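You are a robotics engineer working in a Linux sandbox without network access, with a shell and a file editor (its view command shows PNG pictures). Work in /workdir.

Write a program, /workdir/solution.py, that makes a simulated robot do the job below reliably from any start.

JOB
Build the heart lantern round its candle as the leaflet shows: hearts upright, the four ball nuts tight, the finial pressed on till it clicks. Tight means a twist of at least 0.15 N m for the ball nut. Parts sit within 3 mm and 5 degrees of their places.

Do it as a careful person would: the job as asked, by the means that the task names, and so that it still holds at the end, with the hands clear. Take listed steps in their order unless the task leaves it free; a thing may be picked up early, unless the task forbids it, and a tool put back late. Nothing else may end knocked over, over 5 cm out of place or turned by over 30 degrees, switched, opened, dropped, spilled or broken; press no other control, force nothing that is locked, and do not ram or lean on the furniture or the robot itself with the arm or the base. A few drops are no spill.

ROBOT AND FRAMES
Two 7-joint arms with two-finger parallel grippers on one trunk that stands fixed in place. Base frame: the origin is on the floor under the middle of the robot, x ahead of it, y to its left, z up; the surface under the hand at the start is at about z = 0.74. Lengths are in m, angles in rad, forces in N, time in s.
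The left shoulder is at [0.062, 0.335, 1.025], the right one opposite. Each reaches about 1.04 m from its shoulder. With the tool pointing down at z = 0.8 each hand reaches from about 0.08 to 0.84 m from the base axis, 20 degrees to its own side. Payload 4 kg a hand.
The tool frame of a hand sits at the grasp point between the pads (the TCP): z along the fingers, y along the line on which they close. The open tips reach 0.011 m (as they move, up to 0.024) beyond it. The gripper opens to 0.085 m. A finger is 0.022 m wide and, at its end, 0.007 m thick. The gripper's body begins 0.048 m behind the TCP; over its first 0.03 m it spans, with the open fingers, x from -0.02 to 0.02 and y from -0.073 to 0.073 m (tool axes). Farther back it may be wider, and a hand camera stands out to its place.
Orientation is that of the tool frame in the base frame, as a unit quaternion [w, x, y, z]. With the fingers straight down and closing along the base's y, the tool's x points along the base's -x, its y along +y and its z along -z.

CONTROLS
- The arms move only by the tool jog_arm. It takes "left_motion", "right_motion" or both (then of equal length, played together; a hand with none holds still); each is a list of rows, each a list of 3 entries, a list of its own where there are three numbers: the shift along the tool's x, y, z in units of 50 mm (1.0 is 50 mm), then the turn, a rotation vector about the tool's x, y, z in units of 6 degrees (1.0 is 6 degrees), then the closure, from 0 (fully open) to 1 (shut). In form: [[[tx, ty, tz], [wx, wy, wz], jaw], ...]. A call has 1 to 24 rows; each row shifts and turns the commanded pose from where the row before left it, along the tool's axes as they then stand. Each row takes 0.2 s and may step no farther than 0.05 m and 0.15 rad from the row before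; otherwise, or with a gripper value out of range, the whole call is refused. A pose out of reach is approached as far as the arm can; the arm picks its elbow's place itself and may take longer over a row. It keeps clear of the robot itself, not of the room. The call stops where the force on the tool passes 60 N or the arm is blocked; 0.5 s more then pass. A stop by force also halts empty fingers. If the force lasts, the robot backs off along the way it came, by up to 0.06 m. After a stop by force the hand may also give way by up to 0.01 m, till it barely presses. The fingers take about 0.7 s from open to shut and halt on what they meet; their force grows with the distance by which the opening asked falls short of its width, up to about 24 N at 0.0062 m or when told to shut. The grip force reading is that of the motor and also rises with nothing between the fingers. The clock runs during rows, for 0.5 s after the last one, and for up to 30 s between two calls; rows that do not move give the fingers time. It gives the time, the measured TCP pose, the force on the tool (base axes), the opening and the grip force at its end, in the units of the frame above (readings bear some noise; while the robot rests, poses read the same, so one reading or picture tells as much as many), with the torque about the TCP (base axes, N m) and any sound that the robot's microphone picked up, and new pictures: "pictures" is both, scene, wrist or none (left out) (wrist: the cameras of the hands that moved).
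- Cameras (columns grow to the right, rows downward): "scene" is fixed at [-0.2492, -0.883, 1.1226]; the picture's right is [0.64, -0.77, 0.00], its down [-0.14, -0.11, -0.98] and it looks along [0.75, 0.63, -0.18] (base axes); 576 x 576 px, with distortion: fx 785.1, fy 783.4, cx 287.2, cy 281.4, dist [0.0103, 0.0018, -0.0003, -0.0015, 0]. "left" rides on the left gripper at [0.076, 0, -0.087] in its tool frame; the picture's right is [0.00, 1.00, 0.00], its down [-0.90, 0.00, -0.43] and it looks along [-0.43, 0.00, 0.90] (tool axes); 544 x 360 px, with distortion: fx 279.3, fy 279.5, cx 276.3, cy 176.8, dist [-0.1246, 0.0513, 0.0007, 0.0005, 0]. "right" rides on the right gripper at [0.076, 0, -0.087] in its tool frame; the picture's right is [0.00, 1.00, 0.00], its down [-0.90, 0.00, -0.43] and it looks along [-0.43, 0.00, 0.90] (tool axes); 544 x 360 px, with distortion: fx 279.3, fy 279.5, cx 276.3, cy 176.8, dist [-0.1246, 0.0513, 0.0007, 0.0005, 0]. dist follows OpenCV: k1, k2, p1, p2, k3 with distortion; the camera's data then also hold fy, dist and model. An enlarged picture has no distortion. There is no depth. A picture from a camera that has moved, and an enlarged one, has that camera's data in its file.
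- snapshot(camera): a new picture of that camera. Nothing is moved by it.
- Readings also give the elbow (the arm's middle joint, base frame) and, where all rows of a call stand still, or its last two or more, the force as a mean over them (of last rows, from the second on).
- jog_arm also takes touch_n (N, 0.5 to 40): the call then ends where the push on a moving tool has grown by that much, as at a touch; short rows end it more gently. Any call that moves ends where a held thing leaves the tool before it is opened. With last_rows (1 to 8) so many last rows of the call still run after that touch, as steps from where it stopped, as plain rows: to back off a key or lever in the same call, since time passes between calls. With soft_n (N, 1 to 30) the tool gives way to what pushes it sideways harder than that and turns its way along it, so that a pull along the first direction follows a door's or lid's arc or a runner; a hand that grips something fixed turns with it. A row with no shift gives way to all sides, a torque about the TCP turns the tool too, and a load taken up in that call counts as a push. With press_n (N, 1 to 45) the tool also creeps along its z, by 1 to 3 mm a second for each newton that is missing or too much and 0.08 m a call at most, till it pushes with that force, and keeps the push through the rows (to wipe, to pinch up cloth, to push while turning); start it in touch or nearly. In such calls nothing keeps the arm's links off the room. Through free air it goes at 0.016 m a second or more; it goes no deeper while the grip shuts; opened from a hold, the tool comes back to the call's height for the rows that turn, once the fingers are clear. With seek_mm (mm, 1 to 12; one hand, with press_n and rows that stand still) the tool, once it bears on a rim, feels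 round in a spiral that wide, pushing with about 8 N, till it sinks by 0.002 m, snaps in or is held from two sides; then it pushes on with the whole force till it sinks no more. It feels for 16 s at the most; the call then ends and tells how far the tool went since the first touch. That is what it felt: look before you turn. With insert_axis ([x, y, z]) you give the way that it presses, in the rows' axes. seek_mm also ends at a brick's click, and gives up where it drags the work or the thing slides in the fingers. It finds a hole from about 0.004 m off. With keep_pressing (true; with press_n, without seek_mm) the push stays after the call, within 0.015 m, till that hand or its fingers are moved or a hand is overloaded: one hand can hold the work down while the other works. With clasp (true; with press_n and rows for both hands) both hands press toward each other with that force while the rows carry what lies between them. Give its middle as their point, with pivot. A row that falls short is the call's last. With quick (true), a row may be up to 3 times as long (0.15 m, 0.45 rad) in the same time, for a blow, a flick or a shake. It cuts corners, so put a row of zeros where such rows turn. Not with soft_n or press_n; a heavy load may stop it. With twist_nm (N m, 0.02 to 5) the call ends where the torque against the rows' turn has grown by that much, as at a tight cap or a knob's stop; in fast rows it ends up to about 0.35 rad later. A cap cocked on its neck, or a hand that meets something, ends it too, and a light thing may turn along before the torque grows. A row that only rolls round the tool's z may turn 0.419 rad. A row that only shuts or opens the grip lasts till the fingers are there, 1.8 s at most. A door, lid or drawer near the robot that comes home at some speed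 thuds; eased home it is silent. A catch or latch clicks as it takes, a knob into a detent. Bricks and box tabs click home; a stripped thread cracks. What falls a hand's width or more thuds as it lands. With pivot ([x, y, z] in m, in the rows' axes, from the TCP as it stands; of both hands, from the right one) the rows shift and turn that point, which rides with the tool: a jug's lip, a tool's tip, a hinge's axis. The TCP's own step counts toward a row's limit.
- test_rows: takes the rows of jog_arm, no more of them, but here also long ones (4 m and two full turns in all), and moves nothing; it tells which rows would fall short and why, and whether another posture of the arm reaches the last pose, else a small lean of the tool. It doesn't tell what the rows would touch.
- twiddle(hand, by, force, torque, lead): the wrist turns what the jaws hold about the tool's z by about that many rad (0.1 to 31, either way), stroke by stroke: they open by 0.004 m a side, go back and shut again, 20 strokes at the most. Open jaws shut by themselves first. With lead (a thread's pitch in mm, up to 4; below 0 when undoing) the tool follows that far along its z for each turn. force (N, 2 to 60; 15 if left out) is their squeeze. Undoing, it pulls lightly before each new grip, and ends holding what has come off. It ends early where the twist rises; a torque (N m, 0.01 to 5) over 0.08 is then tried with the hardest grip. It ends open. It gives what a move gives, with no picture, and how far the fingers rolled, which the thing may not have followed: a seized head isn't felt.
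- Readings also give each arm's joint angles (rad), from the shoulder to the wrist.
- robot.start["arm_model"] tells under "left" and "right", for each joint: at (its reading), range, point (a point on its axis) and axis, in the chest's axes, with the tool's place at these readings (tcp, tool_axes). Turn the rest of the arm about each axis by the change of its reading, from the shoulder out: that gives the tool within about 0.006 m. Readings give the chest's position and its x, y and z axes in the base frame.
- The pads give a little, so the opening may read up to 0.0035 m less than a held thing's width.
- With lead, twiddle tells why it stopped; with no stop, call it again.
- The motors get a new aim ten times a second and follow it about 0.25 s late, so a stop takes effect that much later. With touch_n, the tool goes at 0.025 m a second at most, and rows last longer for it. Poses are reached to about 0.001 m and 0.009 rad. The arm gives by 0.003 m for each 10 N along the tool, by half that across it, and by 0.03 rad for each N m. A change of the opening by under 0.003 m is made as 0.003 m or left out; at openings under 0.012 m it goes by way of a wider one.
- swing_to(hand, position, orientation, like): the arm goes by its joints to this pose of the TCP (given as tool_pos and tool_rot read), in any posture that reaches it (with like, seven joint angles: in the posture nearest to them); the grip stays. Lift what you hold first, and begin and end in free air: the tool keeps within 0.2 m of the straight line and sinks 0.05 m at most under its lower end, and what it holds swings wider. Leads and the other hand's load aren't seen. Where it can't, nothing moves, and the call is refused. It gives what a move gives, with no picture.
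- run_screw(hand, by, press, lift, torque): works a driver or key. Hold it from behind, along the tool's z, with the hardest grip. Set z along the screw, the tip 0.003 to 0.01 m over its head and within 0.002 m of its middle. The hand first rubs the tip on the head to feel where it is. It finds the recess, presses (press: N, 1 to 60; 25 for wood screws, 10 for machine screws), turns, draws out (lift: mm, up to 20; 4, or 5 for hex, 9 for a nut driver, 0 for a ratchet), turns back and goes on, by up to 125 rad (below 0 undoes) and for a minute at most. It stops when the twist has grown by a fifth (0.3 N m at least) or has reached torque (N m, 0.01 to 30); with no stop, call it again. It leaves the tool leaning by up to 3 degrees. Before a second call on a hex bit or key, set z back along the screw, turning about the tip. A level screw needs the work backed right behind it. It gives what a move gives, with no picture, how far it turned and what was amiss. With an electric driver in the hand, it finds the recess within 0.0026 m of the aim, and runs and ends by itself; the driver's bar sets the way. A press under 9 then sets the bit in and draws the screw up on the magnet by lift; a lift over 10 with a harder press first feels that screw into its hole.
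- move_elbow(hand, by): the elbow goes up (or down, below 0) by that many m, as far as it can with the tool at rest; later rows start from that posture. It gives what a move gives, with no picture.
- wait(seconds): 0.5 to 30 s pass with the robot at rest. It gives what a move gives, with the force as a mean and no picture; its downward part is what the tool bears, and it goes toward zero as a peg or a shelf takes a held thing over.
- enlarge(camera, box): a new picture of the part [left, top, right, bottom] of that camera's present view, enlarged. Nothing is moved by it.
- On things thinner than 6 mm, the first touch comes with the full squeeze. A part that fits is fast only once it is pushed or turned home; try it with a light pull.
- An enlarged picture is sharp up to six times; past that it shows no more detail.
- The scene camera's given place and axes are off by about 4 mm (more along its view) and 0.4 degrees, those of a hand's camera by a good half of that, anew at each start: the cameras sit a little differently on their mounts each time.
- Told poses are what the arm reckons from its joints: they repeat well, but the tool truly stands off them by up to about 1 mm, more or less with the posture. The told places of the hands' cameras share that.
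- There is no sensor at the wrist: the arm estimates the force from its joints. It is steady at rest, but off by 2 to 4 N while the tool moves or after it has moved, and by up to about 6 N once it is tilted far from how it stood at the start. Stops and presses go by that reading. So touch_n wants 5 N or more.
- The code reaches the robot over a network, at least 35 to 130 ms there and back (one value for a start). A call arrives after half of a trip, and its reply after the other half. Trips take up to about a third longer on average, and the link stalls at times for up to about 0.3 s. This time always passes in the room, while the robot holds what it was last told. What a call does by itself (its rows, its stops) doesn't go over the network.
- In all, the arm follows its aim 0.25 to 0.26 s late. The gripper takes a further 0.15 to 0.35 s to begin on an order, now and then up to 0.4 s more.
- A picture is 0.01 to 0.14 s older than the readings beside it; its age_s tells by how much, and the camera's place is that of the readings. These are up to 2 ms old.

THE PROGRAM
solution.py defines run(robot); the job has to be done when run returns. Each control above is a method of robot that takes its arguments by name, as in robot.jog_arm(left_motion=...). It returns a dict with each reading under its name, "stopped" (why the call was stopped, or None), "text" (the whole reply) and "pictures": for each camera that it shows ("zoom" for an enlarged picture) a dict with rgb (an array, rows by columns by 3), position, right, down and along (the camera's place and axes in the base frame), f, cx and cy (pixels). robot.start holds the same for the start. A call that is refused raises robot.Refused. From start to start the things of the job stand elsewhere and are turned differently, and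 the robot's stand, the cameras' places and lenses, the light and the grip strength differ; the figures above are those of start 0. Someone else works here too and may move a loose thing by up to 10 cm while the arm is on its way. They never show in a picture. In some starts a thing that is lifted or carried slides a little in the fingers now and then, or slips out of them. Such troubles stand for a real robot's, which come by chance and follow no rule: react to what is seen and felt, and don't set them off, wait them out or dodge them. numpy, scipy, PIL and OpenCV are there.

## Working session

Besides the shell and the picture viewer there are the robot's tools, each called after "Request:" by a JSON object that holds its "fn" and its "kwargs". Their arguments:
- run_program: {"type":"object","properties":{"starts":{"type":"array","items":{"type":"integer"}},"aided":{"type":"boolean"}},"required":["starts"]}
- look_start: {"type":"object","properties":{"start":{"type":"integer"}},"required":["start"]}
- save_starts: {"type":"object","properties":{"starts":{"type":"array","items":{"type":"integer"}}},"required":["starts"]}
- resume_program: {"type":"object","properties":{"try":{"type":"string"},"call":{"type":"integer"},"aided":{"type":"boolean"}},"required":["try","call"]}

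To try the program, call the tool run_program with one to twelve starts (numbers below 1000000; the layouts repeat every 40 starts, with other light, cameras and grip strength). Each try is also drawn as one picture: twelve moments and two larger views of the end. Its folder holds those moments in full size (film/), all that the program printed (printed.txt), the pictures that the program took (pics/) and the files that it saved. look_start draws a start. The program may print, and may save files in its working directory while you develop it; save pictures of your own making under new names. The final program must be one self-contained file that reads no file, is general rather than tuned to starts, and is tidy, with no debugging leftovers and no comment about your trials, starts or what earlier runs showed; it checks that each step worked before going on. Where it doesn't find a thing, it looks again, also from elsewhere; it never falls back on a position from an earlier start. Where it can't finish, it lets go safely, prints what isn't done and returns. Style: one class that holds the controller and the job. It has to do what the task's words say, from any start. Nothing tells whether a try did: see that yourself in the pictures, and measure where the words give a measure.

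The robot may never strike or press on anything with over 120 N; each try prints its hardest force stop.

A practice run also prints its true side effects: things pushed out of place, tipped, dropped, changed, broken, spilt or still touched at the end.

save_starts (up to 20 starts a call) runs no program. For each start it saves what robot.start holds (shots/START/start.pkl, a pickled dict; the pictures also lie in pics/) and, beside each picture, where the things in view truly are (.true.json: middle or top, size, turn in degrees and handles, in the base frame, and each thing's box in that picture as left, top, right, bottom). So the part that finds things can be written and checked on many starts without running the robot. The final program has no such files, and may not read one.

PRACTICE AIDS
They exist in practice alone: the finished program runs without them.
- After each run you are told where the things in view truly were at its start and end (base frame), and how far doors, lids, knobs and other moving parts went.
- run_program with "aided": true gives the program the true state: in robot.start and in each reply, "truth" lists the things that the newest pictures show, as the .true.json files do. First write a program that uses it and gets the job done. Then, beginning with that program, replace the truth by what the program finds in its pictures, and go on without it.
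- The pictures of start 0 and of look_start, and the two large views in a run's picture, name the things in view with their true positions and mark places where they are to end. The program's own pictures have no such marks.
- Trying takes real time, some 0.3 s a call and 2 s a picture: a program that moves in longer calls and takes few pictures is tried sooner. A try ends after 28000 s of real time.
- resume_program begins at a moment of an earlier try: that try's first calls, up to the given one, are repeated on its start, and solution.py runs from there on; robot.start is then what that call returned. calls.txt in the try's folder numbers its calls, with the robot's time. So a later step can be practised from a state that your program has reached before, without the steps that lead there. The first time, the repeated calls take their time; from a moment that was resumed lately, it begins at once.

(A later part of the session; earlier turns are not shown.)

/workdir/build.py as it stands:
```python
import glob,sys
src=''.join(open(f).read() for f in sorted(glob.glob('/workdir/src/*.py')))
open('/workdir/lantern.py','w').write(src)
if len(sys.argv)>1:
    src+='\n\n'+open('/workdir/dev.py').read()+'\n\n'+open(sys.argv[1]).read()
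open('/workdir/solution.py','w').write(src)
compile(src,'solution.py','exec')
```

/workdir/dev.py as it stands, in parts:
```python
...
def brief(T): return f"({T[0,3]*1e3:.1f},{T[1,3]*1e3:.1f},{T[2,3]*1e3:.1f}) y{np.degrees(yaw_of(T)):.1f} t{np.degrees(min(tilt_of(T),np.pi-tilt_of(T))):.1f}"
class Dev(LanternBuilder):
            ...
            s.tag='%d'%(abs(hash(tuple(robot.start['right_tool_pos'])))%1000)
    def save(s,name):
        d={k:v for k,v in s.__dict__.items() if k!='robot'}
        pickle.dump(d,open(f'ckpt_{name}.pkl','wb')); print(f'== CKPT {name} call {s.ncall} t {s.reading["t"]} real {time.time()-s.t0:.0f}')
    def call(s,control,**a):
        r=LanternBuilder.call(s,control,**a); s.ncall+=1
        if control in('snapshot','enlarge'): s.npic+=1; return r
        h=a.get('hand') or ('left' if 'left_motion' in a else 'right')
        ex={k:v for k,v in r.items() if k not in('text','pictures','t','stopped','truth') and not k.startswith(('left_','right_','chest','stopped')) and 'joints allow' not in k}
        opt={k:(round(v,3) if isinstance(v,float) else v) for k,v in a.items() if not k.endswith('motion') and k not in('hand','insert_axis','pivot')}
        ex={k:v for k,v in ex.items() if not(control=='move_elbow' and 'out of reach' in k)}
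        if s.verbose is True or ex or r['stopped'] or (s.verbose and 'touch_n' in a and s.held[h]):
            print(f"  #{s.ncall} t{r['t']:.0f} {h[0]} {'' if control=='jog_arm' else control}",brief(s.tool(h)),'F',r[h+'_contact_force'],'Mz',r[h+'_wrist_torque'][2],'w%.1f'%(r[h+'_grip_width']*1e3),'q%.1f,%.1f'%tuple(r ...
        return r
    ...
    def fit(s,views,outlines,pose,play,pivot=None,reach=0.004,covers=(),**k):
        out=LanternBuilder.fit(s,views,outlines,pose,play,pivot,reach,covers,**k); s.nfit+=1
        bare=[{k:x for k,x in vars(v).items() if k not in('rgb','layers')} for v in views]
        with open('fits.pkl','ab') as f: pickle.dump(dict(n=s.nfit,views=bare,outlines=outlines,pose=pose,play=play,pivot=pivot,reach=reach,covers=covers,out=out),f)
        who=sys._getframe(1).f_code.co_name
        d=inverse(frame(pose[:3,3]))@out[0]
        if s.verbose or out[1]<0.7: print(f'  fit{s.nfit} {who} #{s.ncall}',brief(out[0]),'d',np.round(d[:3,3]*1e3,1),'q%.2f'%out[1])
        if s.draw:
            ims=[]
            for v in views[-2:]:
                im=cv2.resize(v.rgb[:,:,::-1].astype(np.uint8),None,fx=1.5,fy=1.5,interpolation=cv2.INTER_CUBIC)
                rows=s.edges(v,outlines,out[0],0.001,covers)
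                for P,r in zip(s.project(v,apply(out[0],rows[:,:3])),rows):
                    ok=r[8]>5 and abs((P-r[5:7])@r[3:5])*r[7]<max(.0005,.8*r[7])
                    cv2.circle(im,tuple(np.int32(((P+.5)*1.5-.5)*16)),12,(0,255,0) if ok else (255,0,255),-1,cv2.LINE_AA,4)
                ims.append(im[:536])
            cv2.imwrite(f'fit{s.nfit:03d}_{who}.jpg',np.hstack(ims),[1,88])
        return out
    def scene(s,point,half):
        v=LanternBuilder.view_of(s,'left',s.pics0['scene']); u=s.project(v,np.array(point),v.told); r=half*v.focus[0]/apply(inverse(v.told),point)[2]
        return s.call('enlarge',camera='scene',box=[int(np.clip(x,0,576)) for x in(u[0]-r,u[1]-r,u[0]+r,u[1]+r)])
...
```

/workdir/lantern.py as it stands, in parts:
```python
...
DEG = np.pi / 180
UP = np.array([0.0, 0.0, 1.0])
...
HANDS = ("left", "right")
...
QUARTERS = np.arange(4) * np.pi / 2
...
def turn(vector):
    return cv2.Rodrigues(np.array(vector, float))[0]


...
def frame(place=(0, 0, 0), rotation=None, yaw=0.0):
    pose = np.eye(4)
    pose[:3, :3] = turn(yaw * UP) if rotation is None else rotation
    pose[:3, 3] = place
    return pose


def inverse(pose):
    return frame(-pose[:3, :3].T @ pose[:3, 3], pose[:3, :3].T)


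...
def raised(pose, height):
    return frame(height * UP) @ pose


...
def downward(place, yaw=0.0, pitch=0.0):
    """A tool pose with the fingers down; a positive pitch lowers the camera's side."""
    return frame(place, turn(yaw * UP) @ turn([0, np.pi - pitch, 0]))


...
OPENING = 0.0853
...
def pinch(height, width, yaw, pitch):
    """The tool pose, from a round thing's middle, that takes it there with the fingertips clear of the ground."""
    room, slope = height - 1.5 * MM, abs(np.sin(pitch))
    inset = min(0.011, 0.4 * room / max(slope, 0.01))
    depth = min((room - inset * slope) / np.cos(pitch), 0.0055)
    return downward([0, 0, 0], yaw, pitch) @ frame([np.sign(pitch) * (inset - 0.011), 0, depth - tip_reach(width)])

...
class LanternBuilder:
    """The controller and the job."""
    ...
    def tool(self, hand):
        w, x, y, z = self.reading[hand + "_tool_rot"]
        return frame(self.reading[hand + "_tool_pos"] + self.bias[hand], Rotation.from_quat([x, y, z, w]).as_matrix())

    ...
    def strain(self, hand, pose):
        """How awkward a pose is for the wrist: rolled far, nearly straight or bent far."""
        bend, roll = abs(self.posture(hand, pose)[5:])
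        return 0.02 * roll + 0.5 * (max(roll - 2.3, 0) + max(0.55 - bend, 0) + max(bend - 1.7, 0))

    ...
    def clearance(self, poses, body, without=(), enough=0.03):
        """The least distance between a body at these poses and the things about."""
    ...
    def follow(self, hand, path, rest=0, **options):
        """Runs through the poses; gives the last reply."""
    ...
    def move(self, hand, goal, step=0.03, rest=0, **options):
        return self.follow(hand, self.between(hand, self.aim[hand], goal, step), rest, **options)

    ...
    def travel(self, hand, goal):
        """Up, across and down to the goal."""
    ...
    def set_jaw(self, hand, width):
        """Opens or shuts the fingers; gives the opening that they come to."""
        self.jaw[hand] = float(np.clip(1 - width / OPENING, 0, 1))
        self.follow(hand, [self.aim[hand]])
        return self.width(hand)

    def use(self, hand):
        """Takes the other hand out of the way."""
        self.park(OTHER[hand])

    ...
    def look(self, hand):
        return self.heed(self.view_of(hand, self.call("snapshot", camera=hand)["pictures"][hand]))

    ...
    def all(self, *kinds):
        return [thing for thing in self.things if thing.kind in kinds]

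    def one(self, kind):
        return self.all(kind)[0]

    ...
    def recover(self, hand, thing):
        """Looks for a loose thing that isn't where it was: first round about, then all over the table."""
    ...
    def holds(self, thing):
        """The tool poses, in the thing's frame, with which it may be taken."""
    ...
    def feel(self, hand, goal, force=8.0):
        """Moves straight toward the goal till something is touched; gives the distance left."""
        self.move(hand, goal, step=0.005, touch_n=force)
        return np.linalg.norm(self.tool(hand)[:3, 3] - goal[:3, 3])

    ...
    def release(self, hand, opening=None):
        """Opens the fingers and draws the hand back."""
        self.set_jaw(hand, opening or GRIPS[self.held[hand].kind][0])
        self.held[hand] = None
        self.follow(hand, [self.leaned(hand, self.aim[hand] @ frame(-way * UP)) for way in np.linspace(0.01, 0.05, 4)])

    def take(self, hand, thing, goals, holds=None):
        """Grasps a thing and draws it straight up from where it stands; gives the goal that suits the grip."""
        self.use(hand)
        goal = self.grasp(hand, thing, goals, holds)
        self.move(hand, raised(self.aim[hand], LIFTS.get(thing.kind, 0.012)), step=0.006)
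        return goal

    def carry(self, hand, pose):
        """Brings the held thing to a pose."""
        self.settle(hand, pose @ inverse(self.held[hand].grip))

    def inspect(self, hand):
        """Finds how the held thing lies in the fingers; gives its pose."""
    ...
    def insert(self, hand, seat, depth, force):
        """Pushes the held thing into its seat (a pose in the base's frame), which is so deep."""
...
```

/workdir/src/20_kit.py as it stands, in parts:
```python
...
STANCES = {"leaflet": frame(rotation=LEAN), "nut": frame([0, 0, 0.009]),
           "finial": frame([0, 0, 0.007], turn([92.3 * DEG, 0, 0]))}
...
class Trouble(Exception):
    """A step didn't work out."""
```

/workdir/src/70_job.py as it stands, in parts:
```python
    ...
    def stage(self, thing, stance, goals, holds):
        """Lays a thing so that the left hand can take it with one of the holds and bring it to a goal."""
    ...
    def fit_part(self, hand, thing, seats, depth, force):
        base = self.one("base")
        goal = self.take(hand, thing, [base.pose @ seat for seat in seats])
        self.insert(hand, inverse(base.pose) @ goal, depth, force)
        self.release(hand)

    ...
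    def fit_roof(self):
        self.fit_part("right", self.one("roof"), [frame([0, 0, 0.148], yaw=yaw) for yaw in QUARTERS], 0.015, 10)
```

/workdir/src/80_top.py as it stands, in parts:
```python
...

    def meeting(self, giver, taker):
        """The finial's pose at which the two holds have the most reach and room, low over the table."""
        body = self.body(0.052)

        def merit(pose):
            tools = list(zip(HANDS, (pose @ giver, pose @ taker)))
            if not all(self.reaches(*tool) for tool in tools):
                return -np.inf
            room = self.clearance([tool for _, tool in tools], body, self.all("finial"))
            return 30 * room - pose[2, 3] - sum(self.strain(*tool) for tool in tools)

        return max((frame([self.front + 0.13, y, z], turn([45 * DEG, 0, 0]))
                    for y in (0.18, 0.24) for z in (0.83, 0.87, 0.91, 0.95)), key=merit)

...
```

View /workdir/start0/pics/000_scene.png

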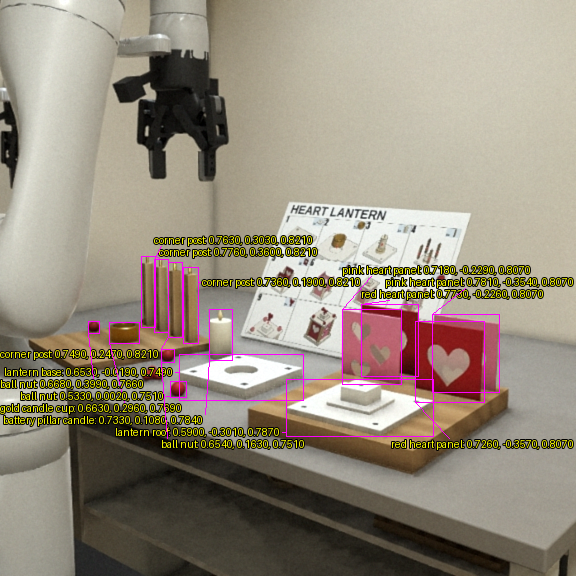

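```bash
cd /workdir && python3 - <<'E'
p='/workdir/src/80_top.py'; s=open(p).read()
i=s.index('    def meeting(self')
s=s[:i]+'''    def meeting(self, holds):
        """A pose for the finial, low over the table, at which both hands have reach and room for their holds."""
        body = self.body(0.052)

        def merit(pose):
            tools = [pose @ hold for hold in holds]
            if not all(map(self.reaches, HANDS, tools)):
                return -np.inf
            return 30 * self.clearance(tools, body, self.all("finial"), 0.02) - pose[2, 3] - sum(
                map(self.strain, HANDS, tools))

        return max((frame([self.front + 0.13, y, z], turn([lean * DEG, 0, 0]))
                    for y in (0.18, 0.24) for z in (0.83, 0.87, 0.91, 0.95) for lean in (35, 45)), key=merit)

    def hand_over(self, finial):
        """The left hand takes the finial by its lobes and offers its faces to the right hand."""
        giver = frame(rotation=STANCES["finial"][:3, :3].T) @ pinch(0.007, 0.035, -np.pi / 2, 0)
        taker = downward([0, 0, 0.006], np.pi)
        place = self.meeting((giver, taker))
        self.stage(finial, STANCES["finial"], [place], [giver])
        self.take("left", finial, [place], [giver])
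        self.carry("left", place)
        pose = self.inspect("left") @ frame([0, 0.001, 0]) @ taker
        self.jaw["right"] = 1 - 0.028 / OPENING
        self.travel("right", pose @ frame(-0.04 * UP))
        if self.feel("right", pose) > 0.003 or abs(self.set_jaw("right", 0) - 0.013) > 0.003:
            self.release("right", 0.028)
            raise Trouble("the finial couldn't be handed over")
        grip = inverse(self.tool("right")) @ self.tool("left") @ finial.grip
        self.release("left")
        finial.grip, self.held["right"] = frame(grip[:3, 3] * [1, 0, 1], taker[:3, :3].T), finial

    def fit_finial(self):
        """Sets the finial in the roof, its heart along the red panels, and presses till it clicks."""
        base, finial, hand = self.one("base"), self.one("finial"), "right"
        self.hand_over(finial)
        self.use(hand)
        seat = min((frame([0, 0, 0.211], yaw=yaw) for yaw in QUARTERS[1::2]),
                   key=lambda seat: self.strain(hand, base.pose @ seat @ inverse(finial.grip)))
        self.insert(hand, seat, 0.01, 6)
        clicked = any(self.follow(hand, [self.aim[hand]], rest=9, press_n=force).get("heard")
                      for force in (18, 26, 32, 38, 45, 45))
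        self.move(hand, raised(self.aim[hand], 0.002))
        self.release(hand, 0.03)
        if not clicked:
            raise Trouble("the finial didn't click")
'''
open(p,'w').write(s)
p='/workdir/src/70_job.py'; s=open(p).read()
s=s.replace('''        self.fit_part("right", self.one("roof"), [frame([0, 0, 0.148], yaw=yaw) for yaw in QUARTERS], 0.015, 10)''','''        self.fit_part("right", self.one("roof"), [frame([0, 0, 0.148])], 0.015, 10)''')
open(p,'w').write(s)
open('/workdir/src/90_run.py','w').write('''
    # ------------------------------------------------------------ the whole job

    def steps(self):
        """The leaflet's steps in their order: name, method and arguments."""
        return [("finding the parts", self.survey), ("the base", self.place_base), ("the cup", self.fit_cup),
                ("the candle", self.fit_candle),
                *((f"post {k + 1}", self.fit_post, k) for k in range(4)),
                *((f"red panel {k + 1}", self.fit_panel, "red", 2 * k + 1) for k in range(2)),
                *((f"pink panel {k + 1}", self.fit_panel, "pink", 2 * k) for k in range(2)),
                ("the roof", self.fit_roof),
                *((f"nut {k + 1}", self.fit_nut, k) for k in range(4)),
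                *((f"tightening nut {k + 1}", self.tighten, k) for k in range(4)),
                ("the finial", self.fit_finial)]
''')
E
cat > x_c.py <<'E'
def stretch(s,first,last):
    names=[x[0] for x in s.steps()]
    for name,step,*a in s.steps()[names.index(first):names.index(last)+1]:
        t=s.reading['t']
        try: step(*a)
        except Trouble as e:
            print('TROUBLE in',name,':',e,'| at',[f.name for f in traceback.extract_tb(sys.exc_info()[2])][1:])
            s.call('snapshot',camera='scene'); s.look('left'); s.look('right'); s.save('trouble'); return False
        s.save(name.replace(' ','_'),quiet=True)
    return True
def run(robot):
    s=Dev(robot); s.verbose=False
    stretch(s,'finding the parts','the roof'); s.save('end')
E
python3 - <<'E'
p='/workdir/dev.py'; s=open(p).read()
s=s.replace("def save(s,name):","def save(s,name,quiet=False):").replace("""print(f'== CKPT {name} call {s.ncall} t {s.reading["t"]} real {time.time()-s.t0:.0f}')""","""line=f'== CKPT {name} call {s.ncall} t {s.reading["t"]} real {time.time()-s.t0:.0f}'
        s.log(line,not quiet)
    def log(s,line,loud=True):
        open('log.txt','a').write(line+'\\n')
        if loud: print(line)""")
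s=s.replace("""        if s.verbose is True or ex or r['stopped'] or (s.verbose and 'touch_n' in a and s.held[h]):
            print(f"  #{s.ncall} t""","""        loud=s.verbose is True or ex or (r['stopped'] and 'as much as was asked' not in r['stopped']) or (s.verbose and 'touch_n' in a and s.held[h])
        if control=='twiddle' and not s.verbose: loud=False
        s.log(' '.join(map(str,[f"  #{s.ncall} t""").replace("[:200],ex or '')","[:200],ex or ''])),loud)")
s=s.replace("""        if s.verbose or out[1]<0.7: print(f'  fit{s.nfit} {who} #{s.ncall}',brief(out[0]),'d',np.round(d[:3,3]*1e3,1),'q%.2f'%out[1])""","""        s.log(f'  fit{s.nfit} {who} #{s.ncall} {brief(out[0])} d {np.round(d[:3,3]*1e3,1)} q{out[1]:.2f}',s.verbose or out[1]<0.5)""")
s=s.replace("    def scene(s","""    def recover(s,hand,thing):
        a=thing.pose; s.log(f'  RECOVER {thing.kind} #{s.ncall}'); LanternBuilder.recover(s,hand,thing); s.log(f'  -> {brief(a)} now {brief(thing.pose)}')
    def scene(s""")
open(p,'w').write(s)
E
python3 build.py x_c.py; sed -n 15,45p dev.py; free -m; nproc
```

```text
            LanternBuilder.__init__(s,robot); s.pics0=robot.start['pictures']
            s.tag='%d'%(abs(hash(tuple(robot.start['right_tool_pos'])))%1000)
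    def save(s,name,quiet=False):
        d={k:v for k,v in s.__dict__.items() if k!='robot'}
        pickle.dump(d,open(f'ckpt_{name}.pkl','wb')); line=f'== CKPT {name} call {s.ncall} t {s.reading["t"]} real {time.time()-s.t0:.0f}'
        s.log(line,not quiet)
    def log(s,line,loud=True):
        open('log.txt','a').write(line+'\n')
        if loud: print(line)
    def call(s,control,**a):
        r=LanternBuilder.call(s,control,**a); s.ncall+=1
        if control in('snapshot','enlarge'): s.npic+=1; return r
        h=a.get('hand') or ('left' if 'left_motion' in a else 'right')
        ex={k:v for k,v in r.items() if k not in('text','pictures','t','stopped','truth') and not k.startswith(('left_','right_','chest','stopped')) and 'joints allow' not in k}
        opt={k:(round(v,3) if isinstance(v,float) else v) for k,v in a.items() if not k.endswith('motion') and k not in('hand','insert_axis','pivot')}
        ex={k:v for k,v in ex.items() if not(control=='move_elbow' and 'out of reach' in k)}
        loud=s.verbose is True or ex or (r['stopped'] and 'as much as was asked' not in r['stopped']) or (s.verbose and 'touch_n' in a and s.held[h])
        if control=='twiddle' and not s.verbose: loud=False
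        s.log(' '.join(map(str,[f"  #{s.ncall} t{r['t']:.0f} {h[0]} {'' if control=='jog_arm' else control}",brief(s.tool(h)),'F',r[h+'_contact_force'],'Mz',r[h+'_wrist_torque'][2],'w%.1f'%(r[h+'_grip_width']*1e3),'q%.1f,%.1f'%tuple(r[h+'_joint angles'][2::4]),opt or '',(r['stopped'] or '').replace('stopped in row','STOP').replace('the force on the tool changed by as much as was asked','touch').split('; the commanded')[0].replace(' (left hand)','').replace(' (right hand)','')[:200],ex or ''])),loud)
        return r
    def view_of(s,hand,picture):
        v=LanternBuilder.view_of(s,hand,picture); v.n=s.ncall; v.npic=s.npic; return v
    def fit(s,views,outlines,pose,play,pivot=None,reach=0.004,covers=(),**k):
        out=LanternBuilder.fit(s,views,outlines,pose,play,pivot,reach,covers,**k); s.nfit+=1
        bare=[{k:x for k,x in vars(v).items() if k not in('rgb','layers')} for v in views]
        with open('fits.pkl','ab') as f: pickle.dump(dict(n=s.nfit,views=bare,outlines=outlines,pose=pose,play=play,pivot=pivot,reach=reach,covers=covers,out=out),f)
        who=sys._getframe(1).f_code.co_name
        d=inverse(frame(pose[:3,3]))@out[0]
        s.log(f'  fit{s.nfit} {who} #{s.ncall} {brief(out[0])} d {np.round(d[:3,3]*1e3,1)} q{out[1]:.2f}',s.verbose or out[1]<0.5)
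        if s.draw:
            ims=[]
               total        used        free      shared  buff/cache   available
Mem:            3984         338        3545          13         320        3646
Swap:              0           0           0
2
```

```bash
cd /workdir && df -h /workdir | tail -1; du -sh runs
```

```text
/dev/vda        252G  1.8G   80G   3% /
332M	runs
```

Request:
{"fn": "run_program", "kwargs": {"starts": [0,2,3,4,5,6,7,8,9,10]}}

```text
start 0: the program ran to its end; ended at 262 s after 169 calls; force stops 0; side effects: none; picture: runs/025_start0/film.png
truly, at the start (base frame, m): lantern base middle [0.653, -0.019, 0.749], turned 92.0 degrees; corner post middle [0.776, 0.36, 0.821], turned -103.0 degrees; red heart panel middle [0.773, -0.226, 0.807], turned -86.0 degrees; corner post middle [0.763, 0.303, 0.821], turned -103.0 degrees; pink heart panel middle [0.781, -0.354, 0.807], turned -86.0 degrees; corner post middle [0.749, 0.247, 0.821], turned -103.0 degrees; red heart panel middle [0.726, -0.357, 0.807], turned -86.0 degrees; corner post middle [0.736, 0.19, 0.821], turned -103.0 degrees; pink heart panel middle [0.718, -0.229, 0.807], turned -86.0 degrees; gold candle cup middle [0.663, 0.296, 0.769], turned -103.0 degrees; battery pillar candle middle [0.733, 0.108, 0.784], turned 85.0 degrees; lantern roof middle [0.59, -0.301, 0.787], turned -86.0 degrees; ball nut middle [0.668, 0.399, 0.766], turned 154.0 degrees; ball nut middle [0.533, 0.002, 0.751], turned 50.0 degrees; ball nut middle [0.654, 0.163, 0.751], turned 180.0 degrees; ball nut middle [0.8, 0.398, 0.751], turned -169.0 degrees
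truly, at the end (base frame, m): lantern base middle [0.526, 0.0, 0.749], turned 89.0 degrees; corner post middle [0.776, 0.36, 0.821], turned -103.0 degrees; red heart panel middle [0.773, -0.226, 0.807], turned -86.0 degrees; corner post middle [0.763, 0.303, 0.821], turned -103.0 degrees; pink heart panel middle [0.781, -0.354, 0.807], turned -86.0 degrees; corner post middle [0.749, 0.247, 0.821], turned -103.0 degrees; red heart panel middle [0.726, -0.357, 0.807], turned -86.0 degrees; corner post middle [0.736, 0.19, 0.821], turned -103.0 degrees; pink heart panel middle [0.718, -0.229, 0.807], turned -86.0 degrees; gold candle cup middle [0.526, 0.0, 0.759], turned -164.0 degrees; battery pillar candle middle [0.733, 0.108, 0.784], turned 85.0 degrees; lantern roof middle [0.59, -0.301, 0.787], turned -86.0 degrees; ball nut middle [0.668, 0.399, 0.766], turned 154.0 degrees; ball nut middle [0.575, 0.359, 0.766], turned 80.0 degrees; ball nut middle [0.654, 0.163, 0.751], turned 180.0 degrees; heart finial middle [0.57, 0.249, 0.762], turned -91.0 degrees
  fit13 spot #115 (740.8,107.4,740.0) y0.0 t0.0 d [0.1 1.5 0. ] q0.19
  RECOVER candle #115
  -> (732.0,109.0,740.0) y0.0 t0.0 now (733.0,110.0,740.0) y0.0 t0.0
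  fit14 spot #124 (740.4,107.4,740.0) y0.0 t0.0 d [-0.4  1.4  0. ] q0.19
  RECOVER candle #124
  -> (733.0,110.0,740.0) y0.0 t0.0 now (734.0,109.0,740.0) y0.0 t0.0
  fit15 spot #133 (740.5,107.3,740.0) y0.0 t0.0 d [-0.4  1.3  0. ] q0.18
  RECOVER candle #133
  -> (734.0,109.0,740.0) y0.0 t0.0 now (733.0,110.0,740.0) y0.0 t0.0
  fit16 spot #142 (740.3,107.2,740.0) y0.0 t0.0 d [-0.5  1.2  0. ] q0.19
  RECOVER candle #142
  -> (733.0,110.0,740.0) y0.0 t0.0 now (734.0,109.0,740.0) y0.0 t0.0
  fit17 spot #151 (740.2,107.3,740.0) y0.0 t0.0 d [-0.7  1.4  0. ] q0.19
  RECOVER candle #151
  -> (734.0,109.0,740.0) y0.0 t0.0 now (733.0,110.0,740.0) y0.0 t0.0
  fit18 spot #160 (740.4,107.3,740.0) y0.0 t0.0 d [-0.4  1.3  0. ] q0.19
  RECOVER candle #160
  -> (733.0,110.0,740.0) y0.0 t0.0 now (734.0,109.0,740.0) y0.0 t0.0
TROUBLE in the candle : the candle couldn't be taken | at ['fit_candle', 'fit_part', 'take', 'grasp']
== CKPT trouble call 169 t 261.2 real 481
== CKPT end call 169 t 261.2 real 481

start 2: the program ran to its end; ended at 440 s after 277 calls; force stops 0; side effects: none; picture: runs/025_start2/film.png
truly, at the start (base frame, m): lantern base middle [0.515, -0.033, 0.749], turned -3.0 degrees; corner post middle [0.658, 0.382, 0.821], turned -91.0 degrees; red heart panel middle [0.657, -0.237, 0.807], turned -77.0 degrees; corner post middle [0.658, 0.324, 0.821], turned -91.0 degrees; pink heart panel middle [0.685, -0.362, 0.807], turned -77.0 degrees; corner post middle [0.657, 0.266, 0.821], turned -91.0 degrees; red heart panel middle [0.631, -0.374, 0.807], turned -77.0 degrees; corner post middle [0.656, 0.208, 0.821], turned -91.0 degrees; pink heart panel middle [0.604, -0.249, 0.807], turned -77.0 degrees; gold candle cup middle [0.562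, 0.296, 0.769], turned -91.0 degrees; battery pillar candle middle [0.547, 0.091, 0.784], turned 142.0 degrees; lantern roof middle [0.489, -0.34, 0.787], turned -77.0 degrees; ball nut middle [0.613, 0.473, 0.751], turned -176.0 degrees; ball nut middle [0.696, 0.078, 0.751], turned -69.0 degrees; ball nut middle [0.554, 0.373, 0.766], turned -88.0 degrees; ball nut middle [0.365, 0.171, 0.751], turned 138.0 degrees
truly, at the end (base frame, m): lantern base middle [0.491, -0.01, 0.749], turned 0.0 degrees; corner post middle [0.436, 0.046, 0.824], turned 90.0 degrees; red heart panel middle [0.436, -0.009, 0.822], turned 90.0 degrees; corner post middle [0.546, 0.046, 0.824], turned 0.0 degrees; pink heart panel middle [0.492, 0.046, 0.822], turned -180.0 degrees; corner post middle [0.547, -0.065, 0.824], turned -90.0 degrees; red heart panel middle [0.546, -0.01, 0.822], turned 90.0 degrees; corner post middle [0.437, -0.064, 0.824], turned -180.0 degrees; pink heart panel middle [0.492, -0.064, 0.822], turned -1.0 degrees; gold candle cup middle [0.491, -0.01, 0.759], turned -90.0 degrees; battery pillar candle middle [0.492, -0.01, 0.793], turned 111.0 degrees; lantern roof middle [0.492, -0.009, 0.905], turned -90.0 degrees; ball nut middle [0.613, 0.473, 0.751], turned -176.0 degrees; ball nut middle [0.696, 0.078, 0.751], turned -69.0 degrees; ball nut middle [0.554, 0.373, 0.766], turned -88.0 degrees; ball nut middle [0.365, 0.171, 0.751], turned 138.0 degrees
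== CKPT end call 277 t 440.4 real 1042

start 3: the program ran to its end; ended at 452 s after 297 calls; force stops 0; side effects: none; picture: runs/025_start3/film.png
truly, at the start (base frame, m): lantern base middle [0.636, 0.016, 0.749], turned -4.0 degrees; corner post middle [0.687, 0.491, 0.821], turned -81.0 degrees; red heart panel middle [0.736, -0.195, 0.807], turned -98.0 degrees; corner post middle [0.696, 0.434, 0.821], turned -81.0 degrees; pink heart panel middle [0.718, -0.322, 0.807], turned -98.0 degrees; corner post middle [0.705, 0.377, 0.821], turned -81.0 degrees; red heart panel middle [0.664, -0.315, 0.807], turned -98.0 degrees; corner post middle [0.714, 0.319, 0.821], turned -81.0 degrees; pink heart panel middle [0.682, -0.188, 0.807], turned -98.0 degrees; gold candle cup middle [0.607, 0.39, 0.769], turned -81.0 degrees; battery pillar candle middle [0.594, 0.469, 0.799], turned -81.0 degrees; lantern roof middle [0.542, -0.233, 0.787], turned -98.0 degrees; ball nut middle [0.46, 0.481, 0.766], turned 98.0 degrees; ball nut middle [0.44, 0.085, 0.751], turned 136.0 degrees; ball nut middle [0.421, 0.21, 0.751], turned 12.0 degrees; ball nut middle [0.522, 0.111, 0.751], turned -144.0 degrees
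truly, at the end (base frame, m): lantern base middle [0.5, -0.001, 0.749], turned -1.0 degrees; corner post middle [0.445, 0.055, 0.824], turned 88.0 degrees; red heart panel middle [0.444, -0.001, 0.822], turned -91.0 degrees; corner post middle [0.556, 0.054, 0.825], turned -1.0 degrees; pink heart panel middle [0.501, 0.054, 0.822], turned 180.0 degrees; corner post middle [0.554, -0.057, 0.824], turned -91.0 degrees; red heart panel middle [0.555, -0.002, 0.822], turned -90.0 degrees; corner post middle [0.444, -0.056, 0.825], turned 179.0 degrees; pink heart panel middle [0.499, -0.056, 0.822], turned -1.0 degrees; gold candle cup middle [0.499, -0.001, 0.759], turned -76.0 degrees; battery pillar candle middle [0.499, -0.001, 0.793], turned -140.0 degrees; lantern roof middle [0.5, -0.001, 0.905], turned -91.0 degrees; ball nut middle [0.46, 0.481, 0.766], turned 98.0 degrees; ball nut middle [0.507, 0.389, 0.766], turned 160.0 degrees; ball nut middle [0.421, 0.21, 0.751], turned 12.0 degrees; ball nut middle [0.528, 0.309, 0.766], turned -114.0 degrees
  fit7 spot #71 (441.9,78.4,749.0) y0.0 t0.0 d [0. 0. 0.] q0.00
  RECOVER nut #71
  -> (440.0,85.0,749.0) y0.0 t0.0 now (519.0,90.0,749.0) y0.0 t0.0
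== CKPT end call 297 t 452.2 real 1074

start 4: the program ran to its end; ended at 453 s after 289 calls; force stops 0; side effects: none; picture: runs/025_start4/film.png
truly, at the start (base frame, m): lantern base middle [0.559, -0.103, 0.749], turned -169.0 degrees; corner post middle [0.645, 0.337, 0.821], turned -90.0 degrees; red heart panel middle [0.673, -0.339, 0.807], turned -94.0 degrees; corner post middle [0.645, 0.279, 0.821], turned -90.0 degrees; pink heart panel middle [0.664, -0.466, 0.807], turned -94.0 degrees; corner post middle [0.645, 0.221, 0.821], turned -90.0 degrees; red heart panel middle [0.609, -0.462, 0.807], turned -94.0 degrees; corner post middle [0.645, 0.163, 0.821], turned -90.0 degrees; pink heart panel middle [0.619, -0.334, 0.807], turned -94.0 degrees; gold candle cup middle [0.55, 0.25, 0.769], turned -90.0 degrees; battery pillar candle middle [0.55, 0.33, 0.799], turned -90.0 degrees; lantern roof middle [0.482, -0.388, 0.787], turned -94.0 degrees; ball nut middle [0.45, 0.423, 0.751], turned -118.0 degrees; ball nut middle [0.377, 0.381, 0.751], turned 28.0 degrees; ball nut middle [0.492, 0.104, 0.751], turned -57.0 degrees; ball nut middle [0.421, 0.003, 0.751], turned -136.0 degrees
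truly, at the end (base frame, m): lantern base middle [0.489, -0.011, 0.749], turned 180.0 degrees; corner post middle [0.434, 0.044, 0.824], turned 90.0 degrees; red heart panel middle [0.434, -0.011, 0.822], turned -91.0 degrees; corner post middle [0.544, 0.043, 0.824], turned 0.0 degrees; pink heart panel middle [0.489, 0.044, 0.822], turned 180.0 degrees; corner post middle [0.543, -0.066, 0.824], turned -90.0 degrees; red heart panel middle [0.544, -0.011, 0.822], turned 90.0 degrees; corner post middle [0.433, -0.066, 0.824], turned 180.0 degrees; pink heart panel middle [0.487, -0.066, 0.822], turned 0.0 degrees; gold candle cup middle [0.488, -0.011, 0.759], turned -90.0 degrees; battery pillar candle middle [0.487, -0.011, 0.793], turned -120.0 degrees; lantern roof middle [0.489, -0.011, 0.905], turned -91.0 degrees; ball nut middle [0.45, 0.423, 0.751], turned -118.0 degrees; ball nut middle [0.377, 0.381, 0.751], turned 28.0 degrees; ball nut middle [0.457, 0.189, 0.766], turned -3.0 degrees; ball nut middle [0.457, 0.299, 0.766], turned -106.0 degrees
== CKPT end call 289 t 452.9 real 1077

start 5: the program ran to its end; ended at 231 s after 151 calls; force stops 0; side effects: none; picture: runs/025_start5/film.png
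truly, at the start (base frame, m): lantern base middle [0.589, -0.041, 0.749], turned -41.0 degrees; corner post middle [0.724, 0.391, 0.821], turned -91.0 degrees; red heart panel middle [0.745, -0.283, 0.807], turned -89.0 degrees; corner post middle [0.723, 0.333, 0.821], turned -91.0 degrees; pink heart panel middle [0.746, -0.411, 0.807], turned -89.0 degrees; corner post middle [0.722, 0.275, 0.821], turned -91.0 degrees; red heart panel middle [0.691, -0.412, 0.807], turned -89.0 degrees; corner post middle [0.72, 0.217, 0.821], turned -91.0 degrees; pink heart panel middle [0.69, -0.284, 0.807], turned -89.0 degrees; gold candle cup middle [0.627, 0.306, 0.769], turned -91.0 degrees; battery pillar candle middle [0.672, 0.122, 0.784], turned 83.0 degrees; lantern roof middle [0.558, -0.349, 0.787], turned -89.0 degrees; ball nut middle [0.65, 0.465, 0.751], turned 167.0 degrees; ball nut middle [0.42, 0.196, 0.751], turned 146.0 degrees; ball nut middle [0.424, 0.442, 0.751], turned 173.0 degrees; ball nut middle [0.424, 0.334, 0.751], turned 13.0 degrees
truly, at the end (base frame, m): lantern base middle [0.49, 0.001, 0.749], turned 0.0 degrees; corner post middle [0.724, 0.391, 0.821], turned -91.0 degrees; red heart panel middle [0.745, -0.283, 0.807], turned -89.0 degrees; corner post middle [0.723, 0.333, 0.821], turned -91.0 degrees; pink heart panel middle [0.746, -0.411, 0.807], turned -89.0 degrees; corner post middle [0.722, 0.275, 0.821], turned -91.0 degrees; red heart panel middle [0.691, -0.412, 0.807], turned -89.0 degrees; corner post middle [0.72, 0.217, 0.821], turned -91.0 degrees; pink heart panel middle [0.69, -0.284, 0.807], turned -89.0 degrees; gold candle cup middle [0.49, 0.0, 0.759], turned -91.0 degrees; battery pillar candle middle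 [0.672, 0.122, 0.784], turned 83.0 degrees; lantern roof middle [0.558, -0.349, 0.787], turned -89.0 degrees; ball nut middle [0.65, 0.465, 0.751], turned 167.0 degrees; ball nut middle [0.42, 0.196, 0.751], turned 146.0 degrees; ball nut middle [0.424, 0.334, 0.751], turned 13.0 degrees; heart finial middle [0.512, 0.241, 0.762], turned 91.0 degrees
  fit11 spot #97 (679.4,120.4,740.0) y0.0 t0.0 d [-1.3  1.6  0. ] q0.18
  RECOVER candle #97
  -> (672.0,121.0,740.0) y0.0 t0.0 now (671.0,120.0,740.0) y0.0 t0.0
  fit12 spot #106 (681.0,119.8,740.0) y0.0 t0.0 d [-0.5  1.1  0. ] q0.19
  RECOVER candle #106
  -> (671.0,120.0,740.0) y0.0 t0.0 now (672.0,121.0,740.0) y0.0 t0.0
  fit13 spot #115 (680.7,119.7,740.0) y0.0 t0.0 d [-1.   0.9  0. ] q0.18
  RECOVER candle #115
  -> (672.0,121.0,740.0) y0.0 t0.0 now (671.0,120.0,740.0) y0.0 t0.0
  fit14 spot #124 (680.9,119.7,740.0) y0.0 t0.0 d [-0.7  0.9  0. ] q0.18
  RECOVER candle #124
  -> (671.0,120.0,740.0) y0.0 t0.0 now (672.0,121.0,740.0) y0.0 t0.0
  RECOVER candle #133
  -> (672.0,121.0,740.0) y0.0 t0.0 now (671.0,120.0,740.0) y0.0 t0.0
  fit16 spot #142 (681.2,119.9,740.0) y0.0 t0.0 d [-0.4  1.2  0. ] q0.17
  RECOVER candle #142
  -> (671.0,120.0,740.0) y0.0 t0.0 now (672.0,121.0,740.0) y0.0 t0.0
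TROUBLE in the candle : the candle couldn't be taken | at ['fit_candle', 'fit_part', 'take', 'grasp']
== CKPT trouble call 151 t 229.9 real 417
== CKPT end call 151 t 229.9 real 417

start 6: the program ran to its end; ended at 219 s after 138 calls; force stops 0; side effects: none; picture: runs/025_start6/film.png
truly, at the start (base frame, m): lantern base middle [0.51, 0.057, 0.749], turned 44.0 degrees; corner post middle [0.645, 0.437, 0.821], turned -90.0 degrees; red heart panel middle [0.662, -0.22, 0.807], turned -80.0 degrees; corner post middle [0.645, 0.379, 0.821], turned -90.0 degrees; pink heart panel middle [0.684, -0.346, 0.807], turned -80.0 degrees; corner post middle [0.645, 0.321, 0.821], turned -90.0 degrees; red heart panel middle [0.63, -0.356, 0.807], turned -80.0 degrees; corner post middle [0.645, 0.263, 0.821], turned -90.0 degrees; pink heart panel middle [0.608, -0.23, 0.807], turned -80.0 degrees; gold candle cup middle [0.55, 0.35, 0.769], turned -90.0 degrees; battery pillar candle middle [0.55, 0.43, 0.799], turned -90.0 degrees; lantern roof middle [0.489, -0.315, 0.787], turned -80.0 degrees; ball nut middle [0.383, 0.436, 0.751], turned -144.0 degrees; ball nut middle [0.639, 0.487, 0.751], turned 93.0 degrees; ball nut middle [0.37, 0.164, 0.751], turned 129.0 degrees; ball nut middle [0.494, 0.399, 0.766], turned 67.0 degrees
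truly, at the end (base frame, m): lantern base middle [0.491, 0.01, 0.749], turned 90.0 degrees; corner post middle [0.645, 0.437, 0.821], turned -90.0 degrees; red heart panel middle [0.662, -0.22, 0.807], turned -80.0 degrees; corner post middle [0.573, 0.151, 0.818], turned -23.0 degrees; pink heart panel middle [0.684, -0.346, 0.807], turned -80.0 degrees; corner post middle [0.545, -0.045, 0.824], turned -90.0 degrees; red heart panel middle [0.63, -0.356, 0.807], turned -80.0 degrees; corner post middle [0.436, -0.045, 0.824], turned -180.0 degrees; pink heart panel middle [0.608, -0.23, 0.807], turned -80.0 degrees; gold candle cup middle [0.492, 0.01, 0.759], turned 180.0 degrees; battery pillar candle middle [0.492, 0.01, 0.793], turned -150.0 degrees; lantern roof middle [0.489, -0.315, 0.787], turned -80.0 degrees; ball nut middle [0.383, 0.436, 0.751], turned -144.0 degrees; ball nut middle [0.639, 0.487, 0.751], turned 93.0 degrees; ball nut middle [0.37, 0.164, 0.751], turned 129.0 degrees; ball nut middle [0.494, 0.399, 0.766], turned 67.0 degrees
  #135 t219 l  (558.8,105.4,1009.1) y-11.6 t0.2 F [-0.8, -0.6, 1.2] Mz 0.05 w0.0 q0.1,-0.2  STOP 12: the held thing left the tool {'heard': 'thud'}
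TROUBLE in post 3 : the left hand was stopped on its way | at ['fit_post', 'fit_part', 'insert', 'carry', 'settle', 'travel']
== CKPT trouble call 138 t 218.8 real 463
== CKPT end call 138 t 218.8 real 463

start 7: the program ran to its end; ended at 419 s after 269 calls; force stops 0; side effects: none; picture: runs/025_start7/film.png
truly, at the start (base frame, m): lantern base middle [0.645, 0.076, 0.749], turned -1.0 degrees; corner post middle [0.726, 0.449, 0.821], turned -89.0 degrees; red heart panel middle [0.738, -0.191, 0.807], turned -91.0 degrees; corner post middle [0.727, 0.391, 0.821], turned -89.0 degrees; pink heart panel middle [0.735, -0.319, 0.807], turned -91.0 degrees; corner post middle [0.728, 0.333, 0.821], turned -89.0 degrees; red heart panel middle [0.68, -0.317, 0.807], turned -91.0 degrees; corner post middle [0.729, 0.275, 0.821], turned -89.0 degrees; pink heart panel middle [0.683, -0.189, 0.807], turned -91.0 degrees; gold candle cup middle [0.633, 0.36, 0.769], turned -89.0 degrees; battery pillar candle middle [0.631, 0.44, 0.799], turned -89.0 degrees; lantern roof middle [0.549, -0.25, 0.787], turned -91.0 degrees; ball nut middle [0.56, 0.509, 0.751], turned -13.0 degrees; ball nut middle [0.494, 0.376, 0.766], turned -33.0 degrees; ball nut middle [0.577, 0.436, 0.766], turned 143.0 degrees; ball nut middle [0.45, 0.305, 0.751], turned 74.0 degrees
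truly, at the end (base frame, m): lantern base middle [0.502, 0.0, 0.749], turned 1.0 degrees; corner post middle [0.447, 0.055, 0.824], turned 90.0 degrees; red heart panel middle [0.448, 0.0, 0.822], turned -89.0 degrees; corner post middle [0.557, 0.056, 0.824], turned 1.0 degrees; pink heart panel middle [0.502, 0.055, 0.822], turned -179.0 degrees; corner post middle [0.558, -0.054, 0.824], turned -90.0 degrees; red heart panel middle [0.557, 0.001, 0.822], turned -89.0 degrees; corner post middle [0.448, -0.055, 0.824], turned -179.0 degrees; pink heart panel middle [0.503, -0.054, 0.822], turned 1.0 degrees; gold candle cup middle [0.503, 0.0, 0.759], turned -179.0 degrees; battery pillar candle middle [0.502, 0.0, 0.793], turned -148.0 degrees; lantern roof middle [0.503, 0.001, 0.905], turned -89.0 degrees; ball nut middle [0.56, 0.509, 0.751], turned -13.0 degrees; ball nut middle [0.494, 0.376, 0.766], turned -33.0 degrees; ball nut middle [0.577, 0.436, 0.766], turned 143.0 degrees; ball nut middle [0.45, 0.305, 0.751], turned 74.0 degrees
== CKPT end call 269 t 419.2 real 994

start 8: the program ran to its end; ended at 173 s after 114 calls; force stops 0; side effects: none; picture: runs/025_start8/film.png
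truly, at the start (base frame, m): lantern base middle [0.502, -0.105, 0.749], turned -175.0 degrees; corner post middle [0.645, 0.337, 0.821], turned -90.0 degrees; red heart panel middle [0.693, -0.312, 0.807], turned -89.0 degrees; corner post middle [0.645, 0.279, 0.821], turned -90.0 degrees; pink heart panel middle [0.695, -0.44, 0.807], turned -89.0 degrees; corner post middle [0.645, 0.221, 0.821], turned -90.0 degrees; red heart panel middle [0.64, -0.44, 0.807], turned -89.0 degrees; corner post middle [0.645, 0.163, 0.821], turned -90.0 degrees; pink heart panel middle [0.638, -0.312, 0.807], turned -89.0 degrees; gold candle cup middle [0.55, 0.25, 0.769], turned -90.0 degrees; battery pillar candle middle [0.55, 0.33, 0.799], turned -90.0 degrees; lantern roof middle [0.507, -0.378, 0.787], turned -89.0 degrees; ball nut middle [0.503, 0.105, 0.751], turned -136.0 degrees; ball nut middle [0.487, 0.299, 0.766], turned -108.0 degrees; ball nut middle [0.6, 0.092, 0.751], turned -140.0 degrees; ball nut middle [0.402, 0.415, 0.751], turned 16.0 degrees
truly, at the end (base frame, m): lantern base middle [0.502, -0.105, 0.749], turned -175.0 degrees; red heart panel middle [0.693, -0.312, 0.807], turned -89.0 degrees; pink heart panel middle [0.695, -0.44, 0.807], turned -89.0 degrees; corner post middle [0.645, 0.221, 0.821], turned -90.0 degrees; red heart panel middle [0.64, -0.44, 0.807], turned -89.0 degrees; corner post middle [0.645, 0.163, 0.821], turned -90.0 degrees; pink heart panel middle [0.638, -0.312, 0.807], turned -89.0 degrees; gold candle cup middle [0.55, 0.25, 0.769], turned -90.0 degrees; battery pillar candle middle [0.55, 0.33, 0.799], turned -90.0 degrees; lantern roof middle [0.507, -0.378, 0.787], turned -89.0 degrees; ball nut middle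 [0.503, 0.105, 0.751], turned -136.0 degrees; ball nut middle [0.487, 0.299, 0.766], turned -108.0 degrees; ball nut middle [0.543, 0.105, 0.751], turned -146.0 degrees; ball nut middle [0.402, 0.415, 0.751], turned 16.0 degrees; heart finial middle [0.47, 0.183, 0.762], turned -120.0 degrees; post board middle [0.545, 0.25, 0.747], turned -90.0 degrees
  fit8 spot #80 (600.0,103.7,749.0) y0.0 t0.0 d [0. 0. 0.] q0.00
  RECOVER nut #80
  -> (598.6,91.2,749.0) y0.0 t0.0 now (541.6,104.2,749.0) y0.0 t0.0
TROUBLE in the base : the nut couldn't be taken | at ['place_base', 'put_aside', 'shift', 'take', 'grasp']
== CKPT trouble call 114 t 172.4 real 329
== CKPT end call 114 t 172.4 real 329

start 9: the program ran to its end; ended at 317 s after 206 calls; force stops 0; side effects: none; picture: runs/025_start9/film.png
truly, at the start (base frame, m): lantern base middle [0.551, -0.117, 0.749], turned 104.0 degrees; corner post middle [0.645, 0.287, 0.821], turned -90.0 degrees; red heart panel middle [0.691, -0.359, 0.807], turned -91.0 degrees; corner post middle [0.645, 0.229, 0.821], turned -90.0 degrees; pink heart panel middle [0.688, -0.487, 0.807], turned -91.0 degrees; corner post middle [0.645, 0.171, 0.821], turned -90.0 degrees; red heart panel middle [0.633, -0.486, 0.807], turned -91.0 degrees; corner post middle [0.645, 0.113, 0.821], turned -90.0 degrees; pink heart panel middle [0.636, -0.358, 0.807], turned -91.0 degrees; gold candle cup middle [0.55, 0.2, 0.769], turned -90.0 degrees; battery pillar candle middle [0.429, 0.033, 0.784], turned 157.0 degrees; lantern roof middle [0.502, -0.419, 0.787], turned -91.0 degrees; ball nut middle [0.727, 0.12, 0.751], turned 64.0 degrees; ball nut middle [0.579, 0.346, 0.751], turned -128.0 degrees; ball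 nut middle [0.671, 0.059, 0.751], turned -44.0 degrees; ball nut middle [0.386, 0.179, 0.751], turned 60.0 degrees
truly, at the end (base frame, m): lantern base middle [0.49, -0.011, 0.749], turned 90.0 degrees; corner post middle [0.644, 0.287, 0.822], turned -82.0 degrees; red heart panel middle [0.691, -0.359, 0.807], turned -91.0 degrees; corner post middle [0.545, 0.044, 0.824], turned 0.0 degrees; pink heart panel middle [0.688, -0.487, 0.807], turned -91.0 degrees; corner post middle [0.545, -0.066, 0.824], turned -90.0 degrees; red heart panel middle [0.633, -0.486, 0.807], turned -91.0 degrees; corner post middle [0.435, -0.066, 0.824], turned 180.0 degrees; pink heart panel middle [0.636, -0.358, 0.807], turned -91.0 degrees; gold candle cup middle [0.49, -0.011, 0.759], turned -90.0 degrees; battery pillar candle middle [0.491, -0.011, 0.793], turned 157.0 degrees; lantern roof middle [0.502, -0.419, 0.787], turned -91.0 degrees; ball nut middle [0.727, 0.12, 0.751], turned 64.0 degrees; ball nut middle [0.579, 0.346, 0.751], turned -128.0 degrees; ball nut middle [0.671, 0.059, 0.751], turned -44.0 degrees; ball nut middle [0.386, 0.179, 0.751], turned 60.0 degrees
  fit10 spot #94 (565.7,-105.9,740.0) y20.1 t0.0 d [ 0.8 -0.9  0. ] q0.05
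  RECOVER base #94
  -> (551.3,-116.2,740.0) y14.1 t0.0 now (526.3,-165.2,740.0) y15.0 t0.0
  fit14 inspect #123 (490.9,-10.7,770.2) y-0.2 t1.8 d [ 1.6 -0.8 -0.4] q0.49
  #203 t317 l  (645.2,287.3,1009.8) y90.5 t0.4 F [0.7, -0.9, -0.3] Mz 0.1 w0.0 q0.4,-1.5  STOP 5: the held thing left the tool 
TROUBLE in post 4 : the left hand was stopped on its way | at ['fit_post', 'fit_part', 'insert', 'carry', 'settle', 'travel']
== CKPT trouble call 206 t 317.0 real 649
== CKPT end call 206 t 317.0 real 649

start 10: the program ran to its end; ended at 382 s after 246 calls; force stops 0; side effects: lantern panel is still touched; picture: runs/025_start10/film.png
truly, at the start (base frame, m): lantern base middle [0.67, -0.092, 0.749], turned 94.0 degrees; corner post middle [0.717, 0.357, 0.821], turned -94.0 degrees; red heart panel middle [0.784, -0.323, 0.807], turned -90.0 degrees; corner post middle [0.713, 0.299, 0.821], turned -94.0 degrees; pink heart panel middle [0.783, -0.451, 0.807], turned -90.0 degrees; corner post middle [0.709, 0.241, 0.821], turned -94.0 degrees; red heart panel middle [0.728, -0.45, 0.807], turned -90.0 degrees; corner post middle [0.704, 0.183, 0.821], turned -94.0 degrees; pink heart panel middle [0.729, -0.322, 0.807], turned -90.0 degrees; gold candle cup middle [0.616, 0.277, 0.769], turned -94.0 degrees; battery pillar candle middle [0.622, 0.357, 0.799], turned -94.0 degrees; lantern roof middle [0.596, -0.386, 0.787], turned -90.0 degrees; ball nut middle [0.512, 0.03, 0.751], turned 121.0 degrees; ball nut middle [0.746, 0.112, 0.751], turned -149.0 degrees; ball nut middle [0.806, 0.354, 0.751], turned -107.0 degrees; ball nut middle [0.505, 0.429, 0.751], turned 88.0 degrees
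truly, at the end (base frame, m): lantern base middle [0.526, 0.002, 0.749], turned 90.0 degrees; corner post middle [0.471, 0.056, 0.824], turned 91.0 degrees; red heart panel middle [0.47, 0.001, 0.977], turned -90.0 degrees; corner post middle [0.581, 0.057, 0.824], turned 0.0 degrees; pink heart panel middle [0.787, -0.451, 0.807], turned -91.0 degrees; corner post middle [0.581, -0.053, 0.824], turned -89.0 degrees; red heart panel middle [0.581, 0.002, 0.822], turned 90.0 degrees; corner post middle [0.471, -0.054, 0.824], turned -179.0 degrees; pink heart panel middle [0.733, -0.323, 0.807], turned -91.0 degrees; gold candle cup middle [0.526, 0.001, 0.759], turned -94.0 degrees; battery pillar candle middle [0.526, 0.002, 0.793], turned -124.0 degrees; lantern roof middle [0.6, -0.385, 0.787], turned -91.0 degrees; ball nut middle [0.529, 0.329, 0.766], turned 139.0 degrees; ball nut middle [0.746, 0.112, 0.751], turned -149.0 degrees; ball nut middle [0.806, 0.354, 0.751], turned -107.0 degrees; ball nut middle [0.505, 0.429, 0.751], turned 88.0 degrees
  fit8 spot #77 (501.2,29.7,749.0) y0.0 t0.0 d [0. 0. 0.] q0.00
  RECOVER nut #77
  -> (512.0,31.0,749.0) y0.0 t0.0 now (501.0,84.0,749.0) y0.0 t0.0
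  fit36 inspect #243 (469.9,4.6,912.8) y-89.3 t1.7 d [ 0.2  3.6 -0.6] q0.36
TROUBLE in red panel 2 : the red panel isn't seen in the fingers | at ['fit_panel', 'fit_part', 'insert', 'line_up', 'inspect']
== CKPT trouble call 246 t 381.6 real 821
== CKPT end call 246 t 381.6 real 821
```

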